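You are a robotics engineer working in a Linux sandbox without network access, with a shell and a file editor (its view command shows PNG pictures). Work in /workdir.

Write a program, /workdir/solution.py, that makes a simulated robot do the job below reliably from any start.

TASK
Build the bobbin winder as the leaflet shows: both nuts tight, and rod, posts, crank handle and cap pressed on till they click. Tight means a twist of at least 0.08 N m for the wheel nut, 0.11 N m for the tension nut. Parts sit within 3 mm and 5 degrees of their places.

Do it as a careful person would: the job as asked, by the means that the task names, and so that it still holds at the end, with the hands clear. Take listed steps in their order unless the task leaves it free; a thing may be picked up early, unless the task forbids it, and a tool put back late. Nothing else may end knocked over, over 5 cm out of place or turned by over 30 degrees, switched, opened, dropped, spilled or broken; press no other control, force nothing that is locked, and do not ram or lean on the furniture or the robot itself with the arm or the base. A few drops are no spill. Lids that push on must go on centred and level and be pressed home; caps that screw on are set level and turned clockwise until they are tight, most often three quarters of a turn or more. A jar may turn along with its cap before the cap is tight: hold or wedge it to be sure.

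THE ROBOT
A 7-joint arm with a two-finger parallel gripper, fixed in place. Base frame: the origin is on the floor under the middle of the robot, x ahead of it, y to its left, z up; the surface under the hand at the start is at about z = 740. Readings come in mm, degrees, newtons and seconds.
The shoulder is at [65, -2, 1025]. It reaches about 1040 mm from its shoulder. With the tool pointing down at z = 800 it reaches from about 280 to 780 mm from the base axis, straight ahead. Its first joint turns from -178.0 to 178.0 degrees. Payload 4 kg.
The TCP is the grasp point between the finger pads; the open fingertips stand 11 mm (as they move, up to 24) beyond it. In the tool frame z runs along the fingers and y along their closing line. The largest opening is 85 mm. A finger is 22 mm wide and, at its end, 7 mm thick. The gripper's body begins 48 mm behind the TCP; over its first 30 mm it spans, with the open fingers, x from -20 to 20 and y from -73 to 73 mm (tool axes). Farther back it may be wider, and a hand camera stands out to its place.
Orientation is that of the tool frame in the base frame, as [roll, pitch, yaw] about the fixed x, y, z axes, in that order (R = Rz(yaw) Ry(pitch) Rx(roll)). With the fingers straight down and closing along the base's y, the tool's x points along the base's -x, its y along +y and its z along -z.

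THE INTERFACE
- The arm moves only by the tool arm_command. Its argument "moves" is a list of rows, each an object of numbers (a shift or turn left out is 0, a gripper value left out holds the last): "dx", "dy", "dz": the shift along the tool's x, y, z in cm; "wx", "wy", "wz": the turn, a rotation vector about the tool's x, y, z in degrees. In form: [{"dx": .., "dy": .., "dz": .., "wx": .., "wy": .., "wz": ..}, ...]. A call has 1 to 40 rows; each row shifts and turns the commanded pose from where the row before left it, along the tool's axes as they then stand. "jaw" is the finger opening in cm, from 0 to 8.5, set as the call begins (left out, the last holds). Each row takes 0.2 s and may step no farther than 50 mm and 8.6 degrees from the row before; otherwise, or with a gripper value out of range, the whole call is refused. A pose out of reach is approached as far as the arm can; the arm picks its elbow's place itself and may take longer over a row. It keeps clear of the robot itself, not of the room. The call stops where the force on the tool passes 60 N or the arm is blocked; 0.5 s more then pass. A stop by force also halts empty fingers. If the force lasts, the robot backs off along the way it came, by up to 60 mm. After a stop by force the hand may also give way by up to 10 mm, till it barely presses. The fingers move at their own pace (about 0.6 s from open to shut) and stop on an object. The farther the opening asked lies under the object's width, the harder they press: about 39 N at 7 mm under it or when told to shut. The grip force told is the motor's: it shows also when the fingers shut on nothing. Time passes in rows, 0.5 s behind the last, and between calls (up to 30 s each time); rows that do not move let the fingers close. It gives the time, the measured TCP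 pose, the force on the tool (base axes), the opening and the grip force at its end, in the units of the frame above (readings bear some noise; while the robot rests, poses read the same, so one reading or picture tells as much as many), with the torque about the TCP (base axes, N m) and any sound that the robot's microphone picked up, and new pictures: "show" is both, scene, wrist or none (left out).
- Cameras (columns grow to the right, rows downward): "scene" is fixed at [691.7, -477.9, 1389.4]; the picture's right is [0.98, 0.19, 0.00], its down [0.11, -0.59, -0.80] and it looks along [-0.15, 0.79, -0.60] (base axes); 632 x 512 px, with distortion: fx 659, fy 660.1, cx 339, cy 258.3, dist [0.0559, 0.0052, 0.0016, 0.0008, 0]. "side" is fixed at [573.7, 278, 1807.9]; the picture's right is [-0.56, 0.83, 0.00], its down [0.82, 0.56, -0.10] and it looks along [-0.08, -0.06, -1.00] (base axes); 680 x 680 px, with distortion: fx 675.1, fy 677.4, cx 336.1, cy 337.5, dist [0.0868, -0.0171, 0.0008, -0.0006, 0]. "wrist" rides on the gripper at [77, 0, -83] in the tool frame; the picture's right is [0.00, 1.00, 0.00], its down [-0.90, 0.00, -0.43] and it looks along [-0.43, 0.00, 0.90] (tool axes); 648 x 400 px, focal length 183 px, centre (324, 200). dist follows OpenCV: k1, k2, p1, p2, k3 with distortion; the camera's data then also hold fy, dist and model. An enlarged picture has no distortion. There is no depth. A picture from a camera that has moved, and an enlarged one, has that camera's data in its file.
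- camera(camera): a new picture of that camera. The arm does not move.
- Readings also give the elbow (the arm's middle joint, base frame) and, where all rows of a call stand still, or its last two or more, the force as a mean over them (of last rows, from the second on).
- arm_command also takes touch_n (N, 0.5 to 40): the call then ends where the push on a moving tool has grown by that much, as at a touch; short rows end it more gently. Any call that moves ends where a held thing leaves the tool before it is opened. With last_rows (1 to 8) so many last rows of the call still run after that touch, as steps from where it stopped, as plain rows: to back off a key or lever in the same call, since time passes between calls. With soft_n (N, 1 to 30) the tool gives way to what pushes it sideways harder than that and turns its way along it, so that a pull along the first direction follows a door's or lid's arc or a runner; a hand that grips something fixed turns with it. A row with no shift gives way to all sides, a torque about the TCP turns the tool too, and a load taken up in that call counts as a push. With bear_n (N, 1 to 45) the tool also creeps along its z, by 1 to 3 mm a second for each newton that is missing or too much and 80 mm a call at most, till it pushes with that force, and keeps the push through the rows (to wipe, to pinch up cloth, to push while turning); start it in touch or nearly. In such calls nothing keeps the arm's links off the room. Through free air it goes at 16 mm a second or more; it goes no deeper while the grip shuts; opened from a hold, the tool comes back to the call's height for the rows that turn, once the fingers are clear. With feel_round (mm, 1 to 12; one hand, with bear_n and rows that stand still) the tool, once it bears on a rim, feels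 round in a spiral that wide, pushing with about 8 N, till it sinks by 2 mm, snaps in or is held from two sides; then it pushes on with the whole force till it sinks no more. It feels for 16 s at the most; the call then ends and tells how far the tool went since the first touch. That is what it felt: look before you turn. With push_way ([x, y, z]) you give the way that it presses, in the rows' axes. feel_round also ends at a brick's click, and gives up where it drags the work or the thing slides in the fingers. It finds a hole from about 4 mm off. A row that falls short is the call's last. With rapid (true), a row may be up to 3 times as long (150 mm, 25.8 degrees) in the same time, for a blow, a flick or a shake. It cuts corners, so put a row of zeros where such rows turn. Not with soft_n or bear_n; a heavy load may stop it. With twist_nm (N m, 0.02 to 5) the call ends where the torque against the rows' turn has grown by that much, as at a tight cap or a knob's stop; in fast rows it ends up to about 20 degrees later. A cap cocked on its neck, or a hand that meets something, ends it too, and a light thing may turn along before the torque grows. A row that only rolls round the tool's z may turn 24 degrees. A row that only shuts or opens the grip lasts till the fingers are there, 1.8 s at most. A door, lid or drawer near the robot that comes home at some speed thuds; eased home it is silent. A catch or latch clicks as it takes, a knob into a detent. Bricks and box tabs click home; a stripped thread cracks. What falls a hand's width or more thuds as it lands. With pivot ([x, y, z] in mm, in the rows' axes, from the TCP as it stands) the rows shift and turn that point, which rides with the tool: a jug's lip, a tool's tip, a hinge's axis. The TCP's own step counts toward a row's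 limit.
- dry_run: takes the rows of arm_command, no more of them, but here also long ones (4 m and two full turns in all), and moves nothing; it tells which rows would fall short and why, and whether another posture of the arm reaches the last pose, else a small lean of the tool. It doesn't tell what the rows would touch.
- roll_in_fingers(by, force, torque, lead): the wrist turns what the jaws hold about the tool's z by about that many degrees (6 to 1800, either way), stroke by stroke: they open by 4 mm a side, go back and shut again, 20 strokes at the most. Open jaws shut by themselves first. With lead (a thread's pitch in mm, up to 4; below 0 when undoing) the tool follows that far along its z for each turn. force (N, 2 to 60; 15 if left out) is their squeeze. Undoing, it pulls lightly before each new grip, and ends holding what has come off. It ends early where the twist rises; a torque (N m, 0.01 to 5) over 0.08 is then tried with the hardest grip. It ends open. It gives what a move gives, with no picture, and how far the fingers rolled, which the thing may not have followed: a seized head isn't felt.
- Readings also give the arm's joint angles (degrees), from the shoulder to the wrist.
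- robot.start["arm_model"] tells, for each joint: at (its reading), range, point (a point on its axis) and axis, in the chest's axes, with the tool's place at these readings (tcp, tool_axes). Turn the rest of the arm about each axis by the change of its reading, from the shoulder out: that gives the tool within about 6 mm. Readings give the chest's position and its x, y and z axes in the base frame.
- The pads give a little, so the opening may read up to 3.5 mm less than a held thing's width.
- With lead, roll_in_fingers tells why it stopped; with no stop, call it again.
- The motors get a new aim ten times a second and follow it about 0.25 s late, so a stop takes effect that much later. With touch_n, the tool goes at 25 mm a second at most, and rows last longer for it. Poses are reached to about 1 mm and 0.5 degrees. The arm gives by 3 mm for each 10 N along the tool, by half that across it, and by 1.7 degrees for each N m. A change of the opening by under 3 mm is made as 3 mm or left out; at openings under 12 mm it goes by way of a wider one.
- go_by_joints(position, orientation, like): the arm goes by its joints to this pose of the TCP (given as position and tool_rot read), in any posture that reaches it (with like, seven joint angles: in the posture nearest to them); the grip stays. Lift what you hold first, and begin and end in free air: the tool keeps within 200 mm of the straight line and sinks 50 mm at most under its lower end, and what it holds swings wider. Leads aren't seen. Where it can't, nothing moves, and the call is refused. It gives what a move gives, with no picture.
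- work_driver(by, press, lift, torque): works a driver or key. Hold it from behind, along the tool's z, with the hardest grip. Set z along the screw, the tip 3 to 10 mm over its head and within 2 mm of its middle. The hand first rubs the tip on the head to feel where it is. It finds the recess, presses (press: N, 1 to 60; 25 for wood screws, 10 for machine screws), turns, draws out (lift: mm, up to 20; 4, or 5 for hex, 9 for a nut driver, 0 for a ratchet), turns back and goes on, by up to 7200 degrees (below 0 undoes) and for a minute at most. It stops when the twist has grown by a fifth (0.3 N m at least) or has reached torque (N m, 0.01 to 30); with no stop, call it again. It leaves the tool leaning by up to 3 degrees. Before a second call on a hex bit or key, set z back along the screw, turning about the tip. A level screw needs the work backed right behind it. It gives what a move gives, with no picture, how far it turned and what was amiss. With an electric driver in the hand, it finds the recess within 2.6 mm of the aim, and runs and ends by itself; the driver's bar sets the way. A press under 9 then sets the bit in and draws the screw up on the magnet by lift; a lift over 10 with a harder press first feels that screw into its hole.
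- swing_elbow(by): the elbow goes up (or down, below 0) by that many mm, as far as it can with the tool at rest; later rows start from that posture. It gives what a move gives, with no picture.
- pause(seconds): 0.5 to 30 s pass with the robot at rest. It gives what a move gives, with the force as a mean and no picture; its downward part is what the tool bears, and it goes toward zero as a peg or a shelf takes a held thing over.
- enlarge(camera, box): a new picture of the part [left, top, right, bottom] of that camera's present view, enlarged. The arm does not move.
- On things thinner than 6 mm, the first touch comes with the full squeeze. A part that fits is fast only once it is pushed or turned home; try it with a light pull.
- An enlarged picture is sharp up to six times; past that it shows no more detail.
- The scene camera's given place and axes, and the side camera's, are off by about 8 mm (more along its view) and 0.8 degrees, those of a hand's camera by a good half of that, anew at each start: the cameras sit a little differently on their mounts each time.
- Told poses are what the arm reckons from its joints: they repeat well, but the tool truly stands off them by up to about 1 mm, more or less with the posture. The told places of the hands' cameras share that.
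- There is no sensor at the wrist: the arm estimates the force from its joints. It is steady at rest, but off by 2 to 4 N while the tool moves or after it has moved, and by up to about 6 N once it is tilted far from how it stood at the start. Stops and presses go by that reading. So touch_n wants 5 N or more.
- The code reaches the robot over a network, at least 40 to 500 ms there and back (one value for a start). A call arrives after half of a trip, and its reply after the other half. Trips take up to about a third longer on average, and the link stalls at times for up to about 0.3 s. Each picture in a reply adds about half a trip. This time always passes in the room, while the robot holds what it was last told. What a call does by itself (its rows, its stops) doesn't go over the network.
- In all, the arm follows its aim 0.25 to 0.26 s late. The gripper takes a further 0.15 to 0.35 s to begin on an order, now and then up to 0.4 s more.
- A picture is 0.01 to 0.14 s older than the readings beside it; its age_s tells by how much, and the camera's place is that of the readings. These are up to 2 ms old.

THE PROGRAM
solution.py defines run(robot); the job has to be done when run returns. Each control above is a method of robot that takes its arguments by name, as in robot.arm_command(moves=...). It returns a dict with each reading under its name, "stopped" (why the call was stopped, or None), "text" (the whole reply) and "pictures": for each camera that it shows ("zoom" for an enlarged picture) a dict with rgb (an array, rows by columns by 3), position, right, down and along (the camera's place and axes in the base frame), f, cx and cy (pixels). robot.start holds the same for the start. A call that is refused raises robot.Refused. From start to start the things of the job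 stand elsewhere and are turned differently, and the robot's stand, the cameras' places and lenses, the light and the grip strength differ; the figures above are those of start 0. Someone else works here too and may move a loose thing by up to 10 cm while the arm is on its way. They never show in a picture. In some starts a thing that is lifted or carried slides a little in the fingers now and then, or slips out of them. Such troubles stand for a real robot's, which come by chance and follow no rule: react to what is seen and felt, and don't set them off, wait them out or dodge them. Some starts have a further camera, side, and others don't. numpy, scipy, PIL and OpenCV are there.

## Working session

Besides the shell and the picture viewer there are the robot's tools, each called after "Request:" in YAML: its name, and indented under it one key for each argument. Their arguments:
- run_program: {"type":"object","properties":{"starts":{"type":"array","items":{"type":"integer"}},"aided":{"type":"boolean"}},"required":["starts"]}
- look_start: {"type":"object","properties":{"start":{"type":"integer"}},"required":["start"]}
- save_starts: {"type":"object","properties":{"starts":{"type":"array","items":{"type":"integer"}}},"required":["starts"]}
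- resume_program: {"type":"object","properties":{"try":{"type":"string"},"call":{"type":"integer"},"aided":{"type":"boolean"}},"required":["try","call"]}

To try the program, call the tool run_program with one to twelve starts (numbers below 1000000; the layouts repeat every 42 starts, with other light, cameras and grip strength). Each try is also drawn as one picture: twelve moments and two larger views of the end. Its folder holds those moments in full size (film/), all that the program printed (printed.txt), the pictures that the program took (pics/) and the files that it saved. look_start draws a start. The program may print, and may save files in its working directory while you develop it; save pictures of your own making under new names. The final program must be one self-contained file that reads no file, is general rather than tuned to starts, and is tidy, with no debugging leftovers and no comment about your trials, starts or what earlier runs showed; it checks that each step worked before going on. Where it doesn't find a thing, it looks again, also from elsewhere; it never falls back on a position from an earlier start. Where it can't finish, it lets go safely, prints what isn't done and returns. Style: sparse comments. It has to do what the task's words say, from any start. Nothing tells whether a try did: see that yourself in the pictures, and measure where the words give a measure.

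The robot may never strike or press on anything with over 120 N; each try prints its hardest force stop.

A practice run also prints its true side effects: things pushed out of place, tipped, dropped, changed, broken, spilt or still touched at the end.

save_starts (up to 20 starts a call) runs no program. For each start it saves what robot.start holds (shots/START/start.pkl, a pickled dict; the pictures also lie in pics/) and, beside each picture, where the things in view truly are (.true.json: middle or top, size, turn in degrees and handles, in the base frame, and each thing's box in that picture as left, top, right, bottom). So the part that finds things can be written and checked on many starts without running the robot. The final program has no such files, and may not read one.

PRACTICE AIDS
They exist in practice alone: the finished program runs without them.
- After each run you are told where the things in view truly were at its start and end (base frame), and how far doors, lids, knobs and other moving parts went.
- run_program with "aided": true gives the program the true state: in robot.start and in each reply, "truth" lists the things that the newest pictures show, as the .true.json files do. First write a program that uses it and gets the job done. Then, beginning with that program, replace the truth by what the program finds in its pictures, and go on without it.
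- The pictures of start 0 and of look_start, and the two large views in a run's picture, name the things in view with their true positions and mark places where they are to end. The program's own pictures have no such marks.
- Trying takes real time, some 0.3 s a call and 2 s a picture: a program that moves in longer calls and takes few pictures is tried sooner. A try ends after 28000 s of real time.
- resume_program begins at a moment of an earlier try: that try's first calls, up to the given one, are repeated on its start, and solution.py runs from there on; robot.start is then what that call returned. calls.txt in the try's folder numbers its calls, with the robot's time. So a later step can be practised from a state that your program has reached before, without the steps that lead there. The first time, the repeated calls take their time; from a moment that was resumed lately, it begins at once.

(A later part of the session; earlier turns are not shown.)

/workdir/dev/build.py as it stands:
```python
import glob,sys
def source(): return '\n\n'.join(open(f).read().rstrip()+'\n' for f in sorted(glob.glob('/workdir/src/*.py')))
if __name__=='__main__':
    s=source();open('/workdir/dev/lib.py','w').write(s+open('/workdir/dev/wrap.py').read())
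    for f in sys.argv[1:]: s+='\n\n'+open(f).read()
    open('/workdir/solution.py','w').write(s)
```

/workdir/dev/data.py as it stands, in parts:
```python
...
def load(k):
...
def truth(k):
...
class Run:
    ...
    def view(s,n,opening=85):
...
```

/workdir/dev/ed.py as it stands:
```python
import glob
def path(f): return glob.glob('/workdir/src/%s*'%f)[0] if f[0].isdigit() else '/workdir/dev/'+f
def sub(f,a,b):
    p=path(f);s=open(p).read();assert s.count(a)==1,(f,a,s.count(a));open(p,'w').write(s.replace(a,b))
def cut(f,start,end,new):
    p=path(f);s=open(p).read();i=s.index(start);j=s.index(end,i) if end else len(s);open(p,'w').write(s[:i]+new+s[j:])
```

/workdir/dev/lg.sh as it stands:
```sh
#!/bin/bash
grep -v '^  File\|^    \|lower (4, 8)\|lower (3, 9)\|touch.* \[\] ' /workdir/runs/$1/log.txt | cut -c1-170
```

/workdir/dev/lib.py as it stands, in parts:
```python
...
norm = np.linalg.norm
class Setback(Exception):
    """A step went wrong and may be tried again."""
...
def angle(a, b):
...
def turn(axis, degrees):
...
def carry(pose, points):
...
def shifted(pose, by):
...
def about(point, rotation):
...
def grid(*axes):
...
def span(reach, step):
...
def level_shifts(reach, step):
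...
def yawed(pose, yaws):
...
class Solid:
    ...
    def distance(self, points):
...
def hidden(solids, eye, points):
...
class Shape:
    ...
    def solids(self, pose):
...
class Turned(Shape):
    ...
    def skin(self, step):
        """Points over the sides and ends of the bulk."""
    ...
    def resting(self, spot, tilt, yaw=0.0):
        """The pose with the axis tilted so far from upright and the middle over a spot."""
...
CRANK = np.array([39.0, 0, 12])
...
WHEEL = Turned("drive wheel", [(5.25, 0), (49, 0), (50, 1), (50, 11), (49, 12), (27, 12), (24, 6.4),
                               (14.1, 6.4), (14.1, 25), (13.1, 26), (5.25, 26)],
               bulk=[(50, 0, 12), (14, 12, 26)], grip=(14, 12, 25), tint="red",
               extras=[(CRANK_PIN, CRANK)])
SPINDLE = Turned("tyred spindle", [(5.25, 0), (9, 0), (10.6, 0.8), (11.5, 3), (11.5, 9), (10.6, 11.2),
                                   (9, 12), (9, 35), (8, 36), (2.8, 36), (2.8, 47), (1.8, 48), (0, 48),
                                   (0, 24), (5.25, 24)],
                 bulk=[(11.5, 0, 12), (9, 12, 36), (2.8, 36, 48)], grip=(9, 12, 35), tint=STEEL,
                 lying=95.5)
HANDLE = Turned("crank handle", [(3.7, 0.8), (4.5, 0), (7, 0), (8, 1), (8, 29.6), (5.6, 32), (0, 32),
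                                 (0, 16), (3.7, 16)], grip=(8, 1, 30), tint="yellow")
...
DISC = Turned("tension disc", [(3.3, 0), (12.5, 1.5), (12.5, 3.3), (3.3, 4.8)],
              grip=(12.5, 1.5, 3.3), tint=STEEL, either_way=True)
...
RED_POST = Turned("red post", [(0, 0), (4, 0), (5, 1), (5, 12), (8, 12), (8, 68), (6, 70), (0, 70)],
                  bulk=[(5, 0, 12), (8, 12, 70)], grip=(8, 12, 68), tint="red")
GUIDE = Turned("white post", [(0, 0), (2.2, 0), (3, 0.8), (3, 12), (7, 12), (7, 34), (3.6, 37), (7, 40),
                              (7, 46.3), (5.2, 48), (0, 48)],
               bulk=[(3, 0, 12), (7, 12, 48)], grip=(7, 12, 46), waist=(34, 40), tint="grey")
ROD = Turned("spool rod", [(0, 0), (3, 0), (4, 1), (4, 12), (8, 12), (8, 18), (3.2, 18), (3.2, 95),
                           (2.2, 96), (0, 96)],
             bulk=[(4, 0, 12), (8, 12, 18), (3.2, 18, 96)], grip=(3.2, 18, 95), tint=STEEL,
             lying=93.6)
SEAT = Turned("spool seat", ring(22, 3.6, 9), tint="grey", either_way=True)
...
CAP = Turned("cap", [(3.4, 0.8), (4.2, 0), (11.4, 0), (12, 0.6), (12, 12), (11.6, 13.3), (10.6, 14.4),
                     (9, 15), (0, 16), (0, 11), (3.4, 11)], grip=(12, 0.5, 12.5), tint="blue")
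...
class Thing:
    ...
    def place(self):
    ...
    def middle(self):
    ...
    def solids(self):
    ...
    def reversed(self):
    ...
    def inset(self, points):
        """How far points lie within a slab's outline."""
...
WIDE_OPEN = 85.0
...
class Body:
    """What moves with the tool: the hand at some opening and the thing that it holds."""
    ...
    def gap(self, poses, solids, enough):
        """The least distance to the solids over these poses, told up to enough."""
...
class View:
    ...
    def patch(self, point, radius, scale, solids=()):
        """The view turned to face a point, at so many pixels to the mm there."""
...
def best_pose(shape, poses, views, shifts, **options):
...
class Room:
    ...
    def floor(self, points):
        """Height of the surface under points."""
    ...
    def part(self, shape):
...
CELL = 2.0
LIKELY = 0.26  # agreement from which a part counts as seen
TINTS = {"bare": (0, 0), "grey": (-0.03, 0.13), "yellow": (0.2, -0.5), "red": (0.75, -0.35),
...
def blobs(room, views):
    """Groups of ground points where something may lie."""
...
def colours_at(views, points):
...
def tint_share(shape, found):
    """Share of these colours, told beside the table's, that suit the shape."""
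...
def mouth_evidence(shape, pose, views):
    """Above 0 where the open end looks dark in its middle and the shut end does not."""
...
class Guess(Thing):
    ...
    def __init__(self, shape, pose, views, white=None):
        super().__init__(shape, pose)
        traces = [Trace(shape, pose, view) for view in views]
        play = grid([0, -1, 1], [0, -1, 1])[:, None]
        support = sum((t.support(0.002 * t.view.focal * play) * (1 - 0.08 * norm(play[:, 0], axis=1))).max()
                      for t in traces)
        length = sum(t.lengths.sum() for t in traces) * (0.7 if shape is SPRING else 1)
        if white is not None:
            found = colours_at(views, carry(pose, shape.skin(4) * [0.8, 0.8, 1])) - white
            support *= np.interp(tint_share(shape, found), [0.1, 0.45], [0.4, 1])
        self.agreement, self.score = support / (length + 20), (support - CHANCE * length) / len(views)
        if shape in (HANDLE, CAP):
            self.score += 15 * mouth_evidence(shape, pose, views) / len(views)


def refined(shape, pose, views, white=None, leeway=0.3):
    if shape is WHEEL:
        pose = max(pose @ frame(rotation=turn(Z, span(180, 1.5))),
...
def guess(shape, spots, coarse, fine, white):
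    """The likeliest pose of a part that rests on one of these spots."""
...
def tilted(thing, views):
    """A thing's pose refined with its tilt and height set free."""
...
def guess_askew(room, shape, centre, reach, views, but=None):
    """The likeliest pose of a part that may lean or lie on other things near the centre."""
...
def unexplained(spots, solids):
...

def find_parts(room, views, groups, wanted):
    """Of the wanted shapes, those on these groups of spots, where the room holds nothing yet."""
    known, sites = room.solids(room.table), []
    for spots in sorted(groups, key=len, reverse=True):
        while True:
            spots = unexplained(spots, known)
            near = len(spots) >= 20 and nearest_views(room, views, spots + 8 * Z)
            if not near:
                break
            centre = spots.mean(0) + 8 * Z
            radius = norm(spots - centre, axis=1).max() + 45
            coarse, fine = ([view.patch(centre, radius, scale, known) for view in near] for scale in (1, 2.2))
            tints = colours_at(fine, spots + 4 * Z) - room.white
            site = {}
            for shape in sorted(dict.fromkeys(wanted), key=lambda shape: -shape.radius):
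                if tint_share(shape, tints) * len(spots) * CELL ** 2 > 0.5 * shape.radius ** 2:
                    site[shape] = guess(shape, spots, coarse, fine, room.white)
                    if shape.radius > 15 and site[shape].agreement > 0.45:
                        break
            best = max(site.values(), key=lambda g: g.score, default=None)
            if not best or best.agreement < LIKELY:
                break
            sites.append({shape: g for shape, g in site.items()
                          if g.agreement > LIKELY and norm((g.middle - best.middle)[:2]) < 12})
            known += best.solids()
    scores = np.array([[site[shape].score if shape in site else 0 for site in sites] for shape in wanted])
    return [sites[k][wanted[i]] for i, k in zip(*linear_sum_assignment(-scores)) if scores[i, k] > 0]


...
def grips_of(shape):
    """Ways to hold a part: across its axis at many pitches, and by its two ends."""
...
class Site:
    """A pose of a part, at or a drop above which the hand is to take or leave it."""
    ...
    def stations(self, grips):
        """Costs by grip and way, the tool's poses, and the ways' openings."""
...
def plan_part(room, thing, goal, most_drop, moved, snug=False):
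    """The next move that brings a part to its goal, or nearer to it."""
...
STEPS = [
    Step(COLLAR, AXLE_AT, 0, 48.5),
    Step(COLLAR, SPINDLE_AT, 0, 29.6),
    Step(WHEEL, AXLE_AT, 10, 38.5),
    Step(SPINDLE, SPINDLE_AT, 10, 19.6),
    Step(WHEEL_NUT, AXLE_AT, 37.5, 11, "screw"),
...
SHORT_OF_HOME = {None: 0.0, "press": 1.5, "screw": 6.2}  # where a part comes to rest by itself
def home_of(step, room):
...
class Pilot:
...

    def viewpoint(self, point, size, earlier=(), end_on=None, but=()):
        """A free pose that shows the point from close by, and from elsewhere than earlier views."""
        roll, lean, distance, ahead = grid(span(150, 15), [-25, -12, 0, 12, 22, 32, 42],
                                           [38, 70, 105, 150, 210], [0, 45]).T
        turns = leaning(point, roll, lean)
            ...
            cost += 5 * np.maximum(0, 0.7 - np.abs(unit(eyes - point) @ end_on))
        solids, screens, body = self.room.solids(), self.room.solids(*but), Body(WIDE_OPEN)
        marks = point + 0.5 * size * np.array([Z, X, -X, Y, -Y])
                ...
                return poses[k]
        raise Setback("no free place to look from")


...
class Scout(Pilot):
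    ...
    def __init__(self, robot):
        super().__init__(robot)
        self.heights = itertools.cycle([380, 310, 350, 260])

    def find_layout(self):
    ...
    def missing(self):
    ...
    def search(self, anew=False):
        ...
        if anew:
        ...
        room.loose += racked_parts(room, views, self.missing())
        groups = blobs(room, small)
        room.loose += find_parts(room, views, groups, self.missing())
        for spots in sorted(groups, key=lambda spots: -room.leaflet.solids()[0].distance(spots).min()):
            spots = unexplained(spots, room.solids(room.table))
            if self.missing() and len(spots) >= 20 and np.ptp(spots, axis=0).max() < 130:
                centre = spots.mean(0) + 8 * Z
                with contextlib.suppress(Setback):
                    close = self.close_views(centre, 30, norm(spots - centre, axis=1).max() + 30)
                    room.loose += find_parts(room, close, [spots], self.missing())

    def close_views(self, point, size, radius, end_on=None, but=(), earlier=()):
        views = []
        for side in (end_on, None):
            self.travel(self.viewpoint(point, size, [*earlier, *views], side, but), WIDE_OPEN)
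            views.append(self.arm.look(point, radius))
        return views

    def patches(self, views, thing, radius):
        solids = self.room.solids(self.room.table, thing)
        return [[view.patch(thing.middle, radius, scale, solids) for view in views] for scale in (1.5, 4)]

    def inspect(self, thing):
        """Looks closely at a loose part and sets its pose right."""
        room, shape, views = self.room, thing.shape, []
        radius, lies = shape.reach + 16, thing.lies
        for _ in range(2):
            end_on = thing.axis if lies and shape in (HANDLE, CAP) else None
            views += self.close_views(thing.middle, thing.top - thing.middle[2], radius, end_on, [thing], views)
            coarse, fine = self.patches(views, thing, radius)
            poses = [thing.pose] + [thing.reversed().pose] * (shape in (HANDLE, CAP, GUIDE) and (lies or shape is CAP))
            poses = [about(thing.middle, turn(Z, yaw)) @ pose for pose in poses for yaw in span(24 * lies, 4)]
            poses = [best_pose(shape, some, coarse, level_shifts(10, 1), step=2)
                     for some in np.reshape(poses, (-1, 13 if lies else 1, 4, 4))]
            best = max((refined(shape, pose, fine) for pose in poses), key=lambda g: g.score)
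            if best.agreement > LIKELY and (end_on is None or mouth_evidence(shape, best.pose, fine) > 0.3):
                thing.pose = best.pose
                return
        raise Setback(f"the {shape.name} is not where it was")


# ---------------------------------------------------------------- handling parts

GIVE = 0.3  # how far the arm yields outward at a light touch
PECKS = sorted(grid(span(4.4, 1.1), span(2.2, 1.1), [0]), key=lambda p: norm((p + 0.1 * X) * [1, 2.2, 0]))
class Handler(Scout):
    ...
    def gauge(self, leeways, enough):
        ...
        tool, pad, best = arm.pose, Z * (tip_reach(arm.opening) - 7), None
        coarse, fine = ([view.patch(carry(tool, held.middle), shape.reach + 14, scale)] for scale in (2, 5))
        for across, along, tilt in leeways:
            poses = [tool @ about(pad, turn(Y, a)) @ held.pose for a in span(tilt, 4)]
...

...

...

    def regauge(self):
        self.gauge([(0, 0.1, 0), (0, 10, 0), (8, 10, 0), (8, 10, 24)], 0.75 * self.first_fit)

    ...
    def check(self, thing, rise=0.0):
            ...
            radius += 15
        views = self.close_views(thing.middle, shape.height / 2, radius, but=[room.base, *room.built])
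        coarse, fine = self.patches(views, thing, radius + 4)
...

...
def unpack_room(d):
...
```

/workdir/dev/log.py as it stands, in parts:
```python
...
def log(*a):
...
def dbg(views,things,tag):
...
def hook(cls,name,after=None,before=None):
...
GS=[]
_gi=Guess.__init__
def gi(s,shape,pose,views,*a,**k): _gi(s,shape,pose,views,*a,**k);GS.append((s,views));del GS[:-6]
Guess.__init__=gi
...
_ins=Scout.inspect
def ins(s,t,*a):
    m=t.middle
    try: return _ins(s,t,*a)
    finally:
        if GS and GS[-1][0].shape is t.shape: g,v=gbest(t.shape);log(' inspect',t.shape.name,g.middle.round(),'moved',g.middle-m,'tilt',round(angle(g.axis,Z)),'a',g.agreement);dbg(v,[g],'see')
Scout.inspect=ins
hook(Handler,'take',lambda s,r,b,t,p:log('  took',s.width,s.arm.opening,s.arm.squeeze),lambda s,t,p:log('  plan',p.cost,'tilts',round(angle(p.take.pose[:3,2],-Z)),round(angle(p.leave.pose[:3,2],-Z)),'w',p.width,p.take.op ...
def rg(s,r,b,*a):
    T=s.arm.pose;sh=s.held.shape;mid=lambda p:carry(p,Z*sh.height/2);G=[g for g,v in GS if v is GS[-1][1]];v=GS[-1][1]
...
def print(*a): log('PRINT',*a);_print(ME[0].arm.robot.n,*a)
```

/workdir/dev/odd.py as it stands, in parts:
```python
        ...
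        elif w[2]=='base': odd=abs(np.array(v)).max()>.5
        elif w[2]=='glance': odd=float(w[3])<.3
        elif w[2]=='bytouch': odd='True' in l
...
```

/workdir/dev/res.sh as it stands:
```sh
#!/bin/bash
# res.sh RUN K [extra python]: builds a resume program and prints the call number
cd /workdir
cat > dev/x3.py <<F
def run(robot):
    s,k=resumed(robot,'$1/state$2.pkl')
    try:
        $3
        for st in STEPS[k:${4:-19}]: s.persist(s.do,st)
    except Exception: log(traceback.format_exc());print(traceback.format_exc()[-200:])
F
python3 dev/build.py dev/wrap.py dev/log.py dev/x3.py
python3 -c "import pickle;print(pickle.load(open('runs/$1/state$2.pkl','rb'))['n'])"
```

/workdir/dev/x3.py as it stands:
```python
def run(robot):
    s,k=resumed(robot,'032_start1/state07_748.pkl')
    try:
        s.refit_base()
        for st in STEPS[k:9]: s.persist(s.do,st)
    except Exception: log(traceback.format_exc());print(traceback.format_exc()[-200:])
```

```bash
cd /workdir/dev && python3 - <<'E'
from ed import *
sub('62','LIKELY = 0.26  # agreement from which a part counts as seen','LIKELY, SURE = 0.26, 0.33  # agreements from which a part counts as seen')
sub('62','def find_parts(room, views, groups, wanted):','def find_parts(room, views, groups, wanted, white=None):')
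sub('62','''                if tint_share(shape, tints) * len(spots) * CELL ** 2 > 0.5 * shape.radius ** 2:
                    site[shape] = guess(shape, spots, coarse, fine, room.white)
''','''                if white is None or tint_share(shape, tints) * len(spots) > (shape.radius / CELL) ** 2 / 2:
                    site[shape] = guess(shape, spots, coarse, fine, white)
''')
sub('75','''        self.heights = itertools.cycle([380, 310, 350, 260])
''','''        self.heights, self.phantoms = itertools.cycle([380, 310, 350, 260]), []
''')
cut('75','        groups = blobs(room, small)\n','    def close_views','''        groups = blobs(room, small)
        room.loose += [thing for thing in find_parts(room, views, groups, self.missing(), room.white)
                       if all(norm(thing.middle - place) > 12 for place in self.phantoms)]

        def promise(spots):
            tints = colours_at(small, spots + 4 * Z) - room.white
            return min(len(spots), 150) * sum(tint_share(shape, tints) for shape in self.missing())

        groups.sort(key=promise, reverse=True)
        if room.part(WHEEL):
            quarter = grid(range(0, 46, 2), range(0, 46, 2), [CRANK[2]])
            groups += [carry(pose, quarter) for pose in yawed(room.part(WHEEL).pose, (0, 90, 180, 270))]
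        for spots in groups:
            spots = unexplained(spots, room.solids(room.table))
            if self.missing() and len(spots) >= 20 and np.ptp(spots, axis=0).max() < 170:
                with contextlib.suppress(Setback):
                    self.examine(spots)

    def examine(self, spots):
        """Looks closely for the missing parts on these spots."""
        room, wanted, centre, views = self.room, self.missing(), spots.mean(0) + 8 * Z, []
        size = max(shape.reach for shape in wanted)
        radius = norm(spots - centre, axis=1).max() + size + 15
        for _ in range(2):
            views += self.close_views(centre, 45, radius, None, [room.base, *room.built], views)
        found = [part for part in find_parts(room, views, [spots], wanted) if part.agreement > SURE]
        if not found:
            best = max((guess_askew(room, shape, centre, 14 + shape.reach / 2, views) for shape in set(wanted)),
                       key=lambda g: g.score)
            found = [best] * int(best.agreement > SURE)
        room.loose += found

''')
cut('75','    def inspect',None,'''    def inspect(self, thing):
        """Looks closely at a loose part and sets its pose right."""
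        shape, views, radius = thing.shape, [], thing.shape.reach + 16
        end_on = thing.axis if thing.lies and shape in (HANDLE, CAP) else None
        mistakable = shape in (HANDLE, CAP) or shape is GUIDE and thing.lies
        turns = [about(thing.middle, turn(Z, yaw)) for yaw in span(24 * thing.lies, 4)]
        for _ in range(2):
            views += self.close_views(thing.middle, thing.top - thing.middle[2], radius, end_on, [thing], views)
            coarse, fine = self.patches(views, thing, radius)
            poses = [best_pose(shape, turns @ end.pose, coarse, level_shifts(10, 1), step=2)
                     for end in (thing, thing.reversed())[:1 + mistakable]]
            best = max((refined(shape, pose, fine) for pose in poses), key=lambda g: g.score)
            best = best.unless_beaten(tilted(best, fine))
            if best.agreement > SURE and (end_on is None or mouth_evidence(shape, best.pose, fine) > 0.3):
                break
        if best.agreement < SURE:
            best = best.unless_beaten(guess_askew(self.room, shape, thing.middle, 16, views, thing))
        if best.agreement < LIKELY:
            self.phantoms.append(thing.middle)
            raise Setback(f"the {shape.name} is not where it was")
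        thing.pose = best.pose
''')
sub('62','''            self.score += 15 * mouth_evidence(shape, pose, views) / len(views)
''','''            self.score += 15 * mouth_evidence(shape, pose, views) / len(views)

    def unless_beaten(self, other):
        return other if other.agreement > max(SURE, 1.25 * self.agreement) else self
''')
cut('log.py','def ins(s,t','Scout.inspect=ins','''def ins(s,t,*a):
    m=t.middle
    try: return _ins(s,t,*a)
    finally:
        c=[g for g in GS if g[0].pose is t.pose] or [g for g in GS[-1:] if g[0].shape is t.shape]
        if c: g,v=c[0];log(' inspect',t.shape.name,g.middle.round(),'moved',g.middle-m,'tilt',round(angle(g.axis,Z)),'a',g.agreement);dbg(v,[g],'see')
hook(Scout,'examine',lambda s,r,b,sp:log('examine',sp.mean(0).round(),len(sp),[(t.shape.name,round(angle(t.axis,Z)),round(float(t.agreement),2)) for t in s.room.loose[b:]]),lambda s,sp:len(s.room.loose))
''')
sub('log.py','del GS[:-6]','del GS[:-40]')
sub('odd.py',"elif w[2]=='glance'","elif w[2]=='examine': odd='[]' not in l\n        elif w[2]=='glance'")
E
cd .. && python3 dev/build.py && ls runs/035_start13/state03* runs/035_start14/state02* runs/035_start15/state02* | xargs -n9; cat dev/t7.py
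```

```text
runs/035_start13/state03.pkl runs/035_start13/state03_1384.pkl runs/035_start13/state03_1847.pkl runs/035_start13/state03_2243.pkl runs/035_start13/state03_2505.pkl runs/035_start13/state03_972.pkl runs/035_start14/state02.pkl runs/035_start14/state02_1065.pkl runs/035_start14/state02_1357.pkl
runs/035_start14/state02_1524.pkl runs/035_start14/state02_488.pkl runs/035_start14/state02_792.pkl runs/035_start15/state02.pkl runs/035_start15/state02_343.pkl runs/035_start15/state02_465.pkl runs/035_start15/state02_620.pkl runs/035_start15/state02_726.pkl runs/035_start15/state02_862.pkl
from data import *
for k in map(int,sys.argv[1:]):
    room,V,W=furnished(k);t=time.time();T=truth(k)
    room.loose=racked_parts(room,V,KIT);w=list(KIT)
    for g in room.loose: w.remove(g.shape)
    F=find_parts(room,V,blobs(room,W),w);room.loose+=F
    for g in F: w.remove(g.shape)
    out=[]
    for b in room.loose:
        tr=min(T,key=lambda t:norm(b.middle-t['centre']));d=norm(b.middle-tr['centre']);til=angle(b.axis,Z)
        bad=(b.shape not in(CAP,GUIDE,ROD,RED_POST) or d<12) and (tr['name']!=b.shape.name or d>3 or abs(np.sin(np.radians(til))-np.sin(np.radians(tr['tilt'])))>.3)
        if bad or b.agreement<.33: out.append('%s%s t%d s%d a%.2f'%('!!%s %.0f '%(tr['name'],d) if bad else '',b.shape.name,til,b.score,b.agreement)+(' m%.1f'%mouth_evidence(b.shape,b.pose,nearest_views(room,V,b.middle[None])) if b.shape in(CAP,HANDLE) else ''))
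    print(k,'%.0fs'%(time.time()-t),'missing',[s.name for s in w],out,flush=True)
    pickle.dump(pack_room(room),open(f'/tmp/found{k}.pkl','wb'))
```

```bash
cd /workdir/dev && python3 - <<'E'
from ed import *
cut('70','        solids, screens, body = self.room.solids(), self.room.solids(*but)','        raise Setback("no free','''        for way in (Z, X, -X, Y, -Y):
            cost += 2 * hidden(self.room.solids(but), point + 6 * way + 2 * Z, eyes)
        solids, body = self.room.solids(), Body(WIDE_OPEN)
        for k in np.argsort(cost)[:np.isfinite(cost).sum()]:
            if body.gap(poses[k], solids, 14) >= 14:
                return poses[k]
''')
sub('70','end_on=None, but=()):','end_on=None, but=None):')
sub('70','''        for way in (Z, X, -X, Y, -Y):
            cost += 2 * hidden(self.room.solids(but), point + 6 * way + 2 * Z, eyes)
''','''        screens = [solid for solid in self.room.solids(but) if solid.distance(point[None])[0] > 0]
        for way in (Z, X, -X, Y, -Y):
            cost += hidden(screens, point + 6 * way, eyes)
''')
sub('75','end_on=None, but=(), earlier=()):','end_on=None, but=None, earlier=()):')
sub('75','self.close_views(centre, 45, radius, None, [room.base, *room.built], views)','self.close_views(centre, 45, radius, earlier=views)')
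sub('75','end_on, [thing], views)','end_on, thing, views)')
sub('80','but=[room.base, *room.built])','but=thing)')
sub('t7.py','blobs(room,W),w)','blobs(room,W),w,room.white)')
E
cd .. && dev/res.sh 035_start13 03_972 "s.survey()" 4
```

```text
972
```

Request:
resume_program:
  try: "035_start13"
  call: 972
  aided: true

```text
start 13: the program ran to its end; ended at 1060 s after 136 calls; force stops 0; side effects: none; picture: runs/036_start13/film.png
truly, at the start (base frame, mm): winder base middle [500.0, 207.0, 775.0], turned 48.0 degrees; brass collar middle [303.0, 193.0, 745.0], turned 142.0 degrees; brass collar middle [296.0, 359.0, 745.0], turned 84.0 degrees; drive wheel middle [596.0, 89.0, 753.0], turned 41.0 degrees; tyred spindle middle [139.0, 340.0, 764.0], turned -16.0 degrees; tension disc middle [157.0, 413.0, 766.0], turned -48.0 degrees; tension disc middle [196.0, 370.0, 766.0], turned -48.0 degrees; tension spring middle [305.0, 654.0, 748.0], turned -99.0 degrees; spool seat middle [689.0, 6.0, 744.0], turned 74.0 degrees; large spool middle [703.0, 147.0, 769.0], turned -14.0 degrees; metal bobbin middle [496.0, 383.0, 745.0], turned -64.0 degrees; metal bobbin middle [339.0, 378.0, 745.0], turned 54.0 degrees; metal bobbin middle [75.0, 492.0, 745.0], turned 123.0 degrees; wheel nut middle [306.0, 480.0, 762.0], turned -31.0 degrees; crank handle middle [749.0, 218.0, 748.0], turned -63.0 degrees; tension nut middle [232.0, 305.0, 746.0], turned -101.0 degrees
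truly, at the end (base frame, mm): winder base middle [500.0, 207.0, 775.0], turned 48.0 degrees; brass collar middle [555.0, 280.0, 767.0], turned 177.0 degrees; brass collar middle [514.0, 235.0, 767.0], turned 21.0 degrees; drive wheel middle [555.0, 281.0, 785.0], turned 40.0 degrees; tyred spindle middle [514.0, 235.0, 796.0], turned -10.0 degrees; tension disc middle [157.0, 413.0, 766.0], turned -48.0 degrees; tension disc middle [196.0, 370.0, 766.0], turned -48.0 degrees; tension spring middle [305.0, 654.0, 748.0], turned -99.0 degrees; spool seat middle [689.0, 6.0, 744.0], turned 74.0 degrees; large spool middle [703.0, 147.0, 769.0], turned -14.0 degrees; metal bobbin middle [496.0, 383.0, 745.0], turned -64.0 degrees; metal bobbin middle [339.0, 378.0, 745.0], turned 54.0 degrees; metal bobbin middle [75.0, 492.0, 745.0], turned 123.0 degrees; wheel nut middle [306.0, 480.0, 762.0], turned -31.0 degrees; crank handle middle [749.0, 218.0, 748.0], turned -63.0 degrees; tension nut middle [232.0, 305.0, 746.0], turned -101.0 degrees
```

```bash
cd /workdir && dev/lg.sh 036_start13 | cut -c1-130; dev/res.sh 035_start14 02_488 "s.survey()" 3
```

```text
1080 1002 examine [470. 260. 762.] 142 [('tyred spindle', 85, 0.41)]
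1080 1002 survey missing [] [('crank handle', 90), ('white post', 90), ('tyred spindle', 85)] cpu 39.99
1080 1002 STEP 3 tyred spindle cpu 39.99
1086 1022  inspect tyred spindle [468. 263. 771.] moved [ 0.23  0.27 -0.09] tilt 85 a 0.41
1086 1022   plan 3.28 tilts 32 53 w 18 29.00 29.00 drop 0 0 held [18.43  0.   36.05] q [ 13.  50.   0.  91. -36.  57. 136.] [ -3. 
1091 1030   held [-0.1  -0.06 -0.  ] 0.1deg s30 a0.32
1092 1032   took 17.70 17.70 43.10
1095 1040   glance 0.45
1096 1040   held [-0.   -0.01 -0.06] -0.0deg s50 a0.43
1099 1048   lower (1.2, 7) [-0.18  0.39  0.57] F [-0.3 -1.1  1.9]
1108 1060  check tyred spindle 0.06 [-0.09  0.3   0.06] a 0.48
488
```

Request:
resume_program:
  try: "035_start14"
  call: 488
  aided: true

```text
start 14: the program ran to its end; ended at 645 s after 130 calls; force stops 0; side effects: none; picture: runs/037_start14/film.png
truly, at the start (base frame, mm): winder base middle [469.0, -195.0, 775.0], turned -80.0 degrees; brass collar middle [638.0, 107.0, 745.0], turned 117.0 degrees; brass collar middle [598.0, 189.0, 745.0], turned -120.0 degrees; drive wheel middle [433.0, -458.0, 753.0], turned -82.0 degrees; tyred spindle middle [494.0, 188.0, 764.0], turned 41.0 degrees; tension disc middle [339.0, 85.0, 766.0], turned -90.0 degrees; tension disc middle [339.0, 27.0, 766.0], turned -90.0 degrees; tension spring middle [403.0, 199.0, 748.0], turned 155.0 degrees; spool seat middle [558.0, -411.0, 744.0], turned -51.0 degrees; large spool middle [602.0, -491.0, 769.0], turned 167.0 degrees; metal bobbin middle [401.0, 17.0, 761.0], turned -76.0 degrees; metal bobbin middle [329.0, -32.0, 745.0], turned 116.0 degrees; metal bobbin middle [280.0, 77.0, 745.0], turned 10.0 degrees; wheel nut middle [323.0, 134.0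, 762.0], turned -34.0 degrees; crank handle middle [302.0, -454.0, 748.0], turned -19.0 degrees; tension nut middle [614.0, -83.0, 746.0], turned 78.0 degrees
truly, at the end (base frame, mm): winder base middle [469.0, -195.0, 775.0], turned -80.0 degrees; brass collar middle [493.0, -284.0, 767.0], turned 24.0 degrees; brass collar middle [483.0, -223.0, 767.0], turned -86.0 degrees; drive wheel middle [493.0, -284.0, 785.0], turned -73.0 degrees; tyred spindle middle [494.0, 188.0, 764.0], turned 41.0 degrees; tension disc middle [339.0, 85.0, 766.0], turned -90.0 degrees; tension disc middle [339.0, 27.0, 766.0], turned -90.0 degrees; tension spring middle [403.0, 199.0, 748.0], turned 155.0 degrees; spool seat middle [558.0, -411.0, 744.0], turned -51.0 degrees; large spool middle [602.0, -491.0, 769.0], turned 167.0 degrees; metal bobbin middle [401.0, 17.0, 761.0], turned -76.0 degrees; metal bobbin middle [329.0, -32.0, 745.0], turned 116.0 degrees; metal bobbin middle [280.0, 77.0, 745.0], turned 10.0 degrees; wheel nut middle [323.0, 134.0, 762.0], turned -34.0 degrees; crank handle middle [302.0, -454.0, 748.0], turned -19.0 degrees; tension nut middle [614.0, -83.0, 746.0], turned 78.0 degrees
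```

```bash
cd /workdir && dev/lg.sh 037_start14 | cut -c1-130; python3 dev/odd.py 035_start8 035_start11 | grep -v "test drop" | cut -c1-150
```

```text
581 533 survey missing [] [('drive wheel', 180), ('crank handle', 90), ('white post', 90)] cpu 31.56
581 533 STEP 2 drive wheel cpu 31.56
594 584  inspect drive wheel [ 471. -377.  767.] moved [ 0.35 -2.75 14.48] tilt 17 a 0.57
594 584   plan 0.93 tilts 17 0 w 28 39.00 39.00 drop 0 0 held [ 0.    0.   37.68] q [-48.  59.  -0.  60.  -9.  75. -29.] [-33.  43
601 615   held [ 0.11 -0.1  -0.  ] -0.5deg s196 a0.47
602 616   took 27.50 27.50 38.20
605 623   glance 0.43
606 623   held [-0.02  0.08  0.19] -0.1deg s214 a0.50
609 634   lower (1.2, 7) [ 0.1  -0.11  0.71] F [-0.1  1.6  4.9]
618 645  check drive wheel 0.93 [-0.5   0.01  0.93] a 0.55 yaw 6.99
== 035_start11
615 <8 tension spring> stop arm_command stopped in row 6: the held thing left the tool [] [-1.4 1.1 0.6]
615 <8 tension spring> PRINT Setback: stopped in row 6: the held thing left the tool; the commanded pose is now the measured one.
1843 <16 metal bobbin> held [ 0.23 -0.69 -0. ] -0.0deg s0 a0.14 | [-2.56 -0.31 0. ] 0.0deg s6 a0.19
== 035_start8
437 <1 brass collar> held [ 0.07 -0.02 -0. ] 0.0deg s6 a0.19 | [ 0.07 -0.02 -0. ] 0.0deg s6 a0.19
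772 <5 crank handle> inspect crank handle [947. 301. 748.] moved [ 9.1 -0.14 -0.08] tilt 90 a 0.09
772 <5 crank handle> PRINT Setback: the crank handle is not where it was.
1259 13 spool seat tries 78.3 78.5 2.5
```

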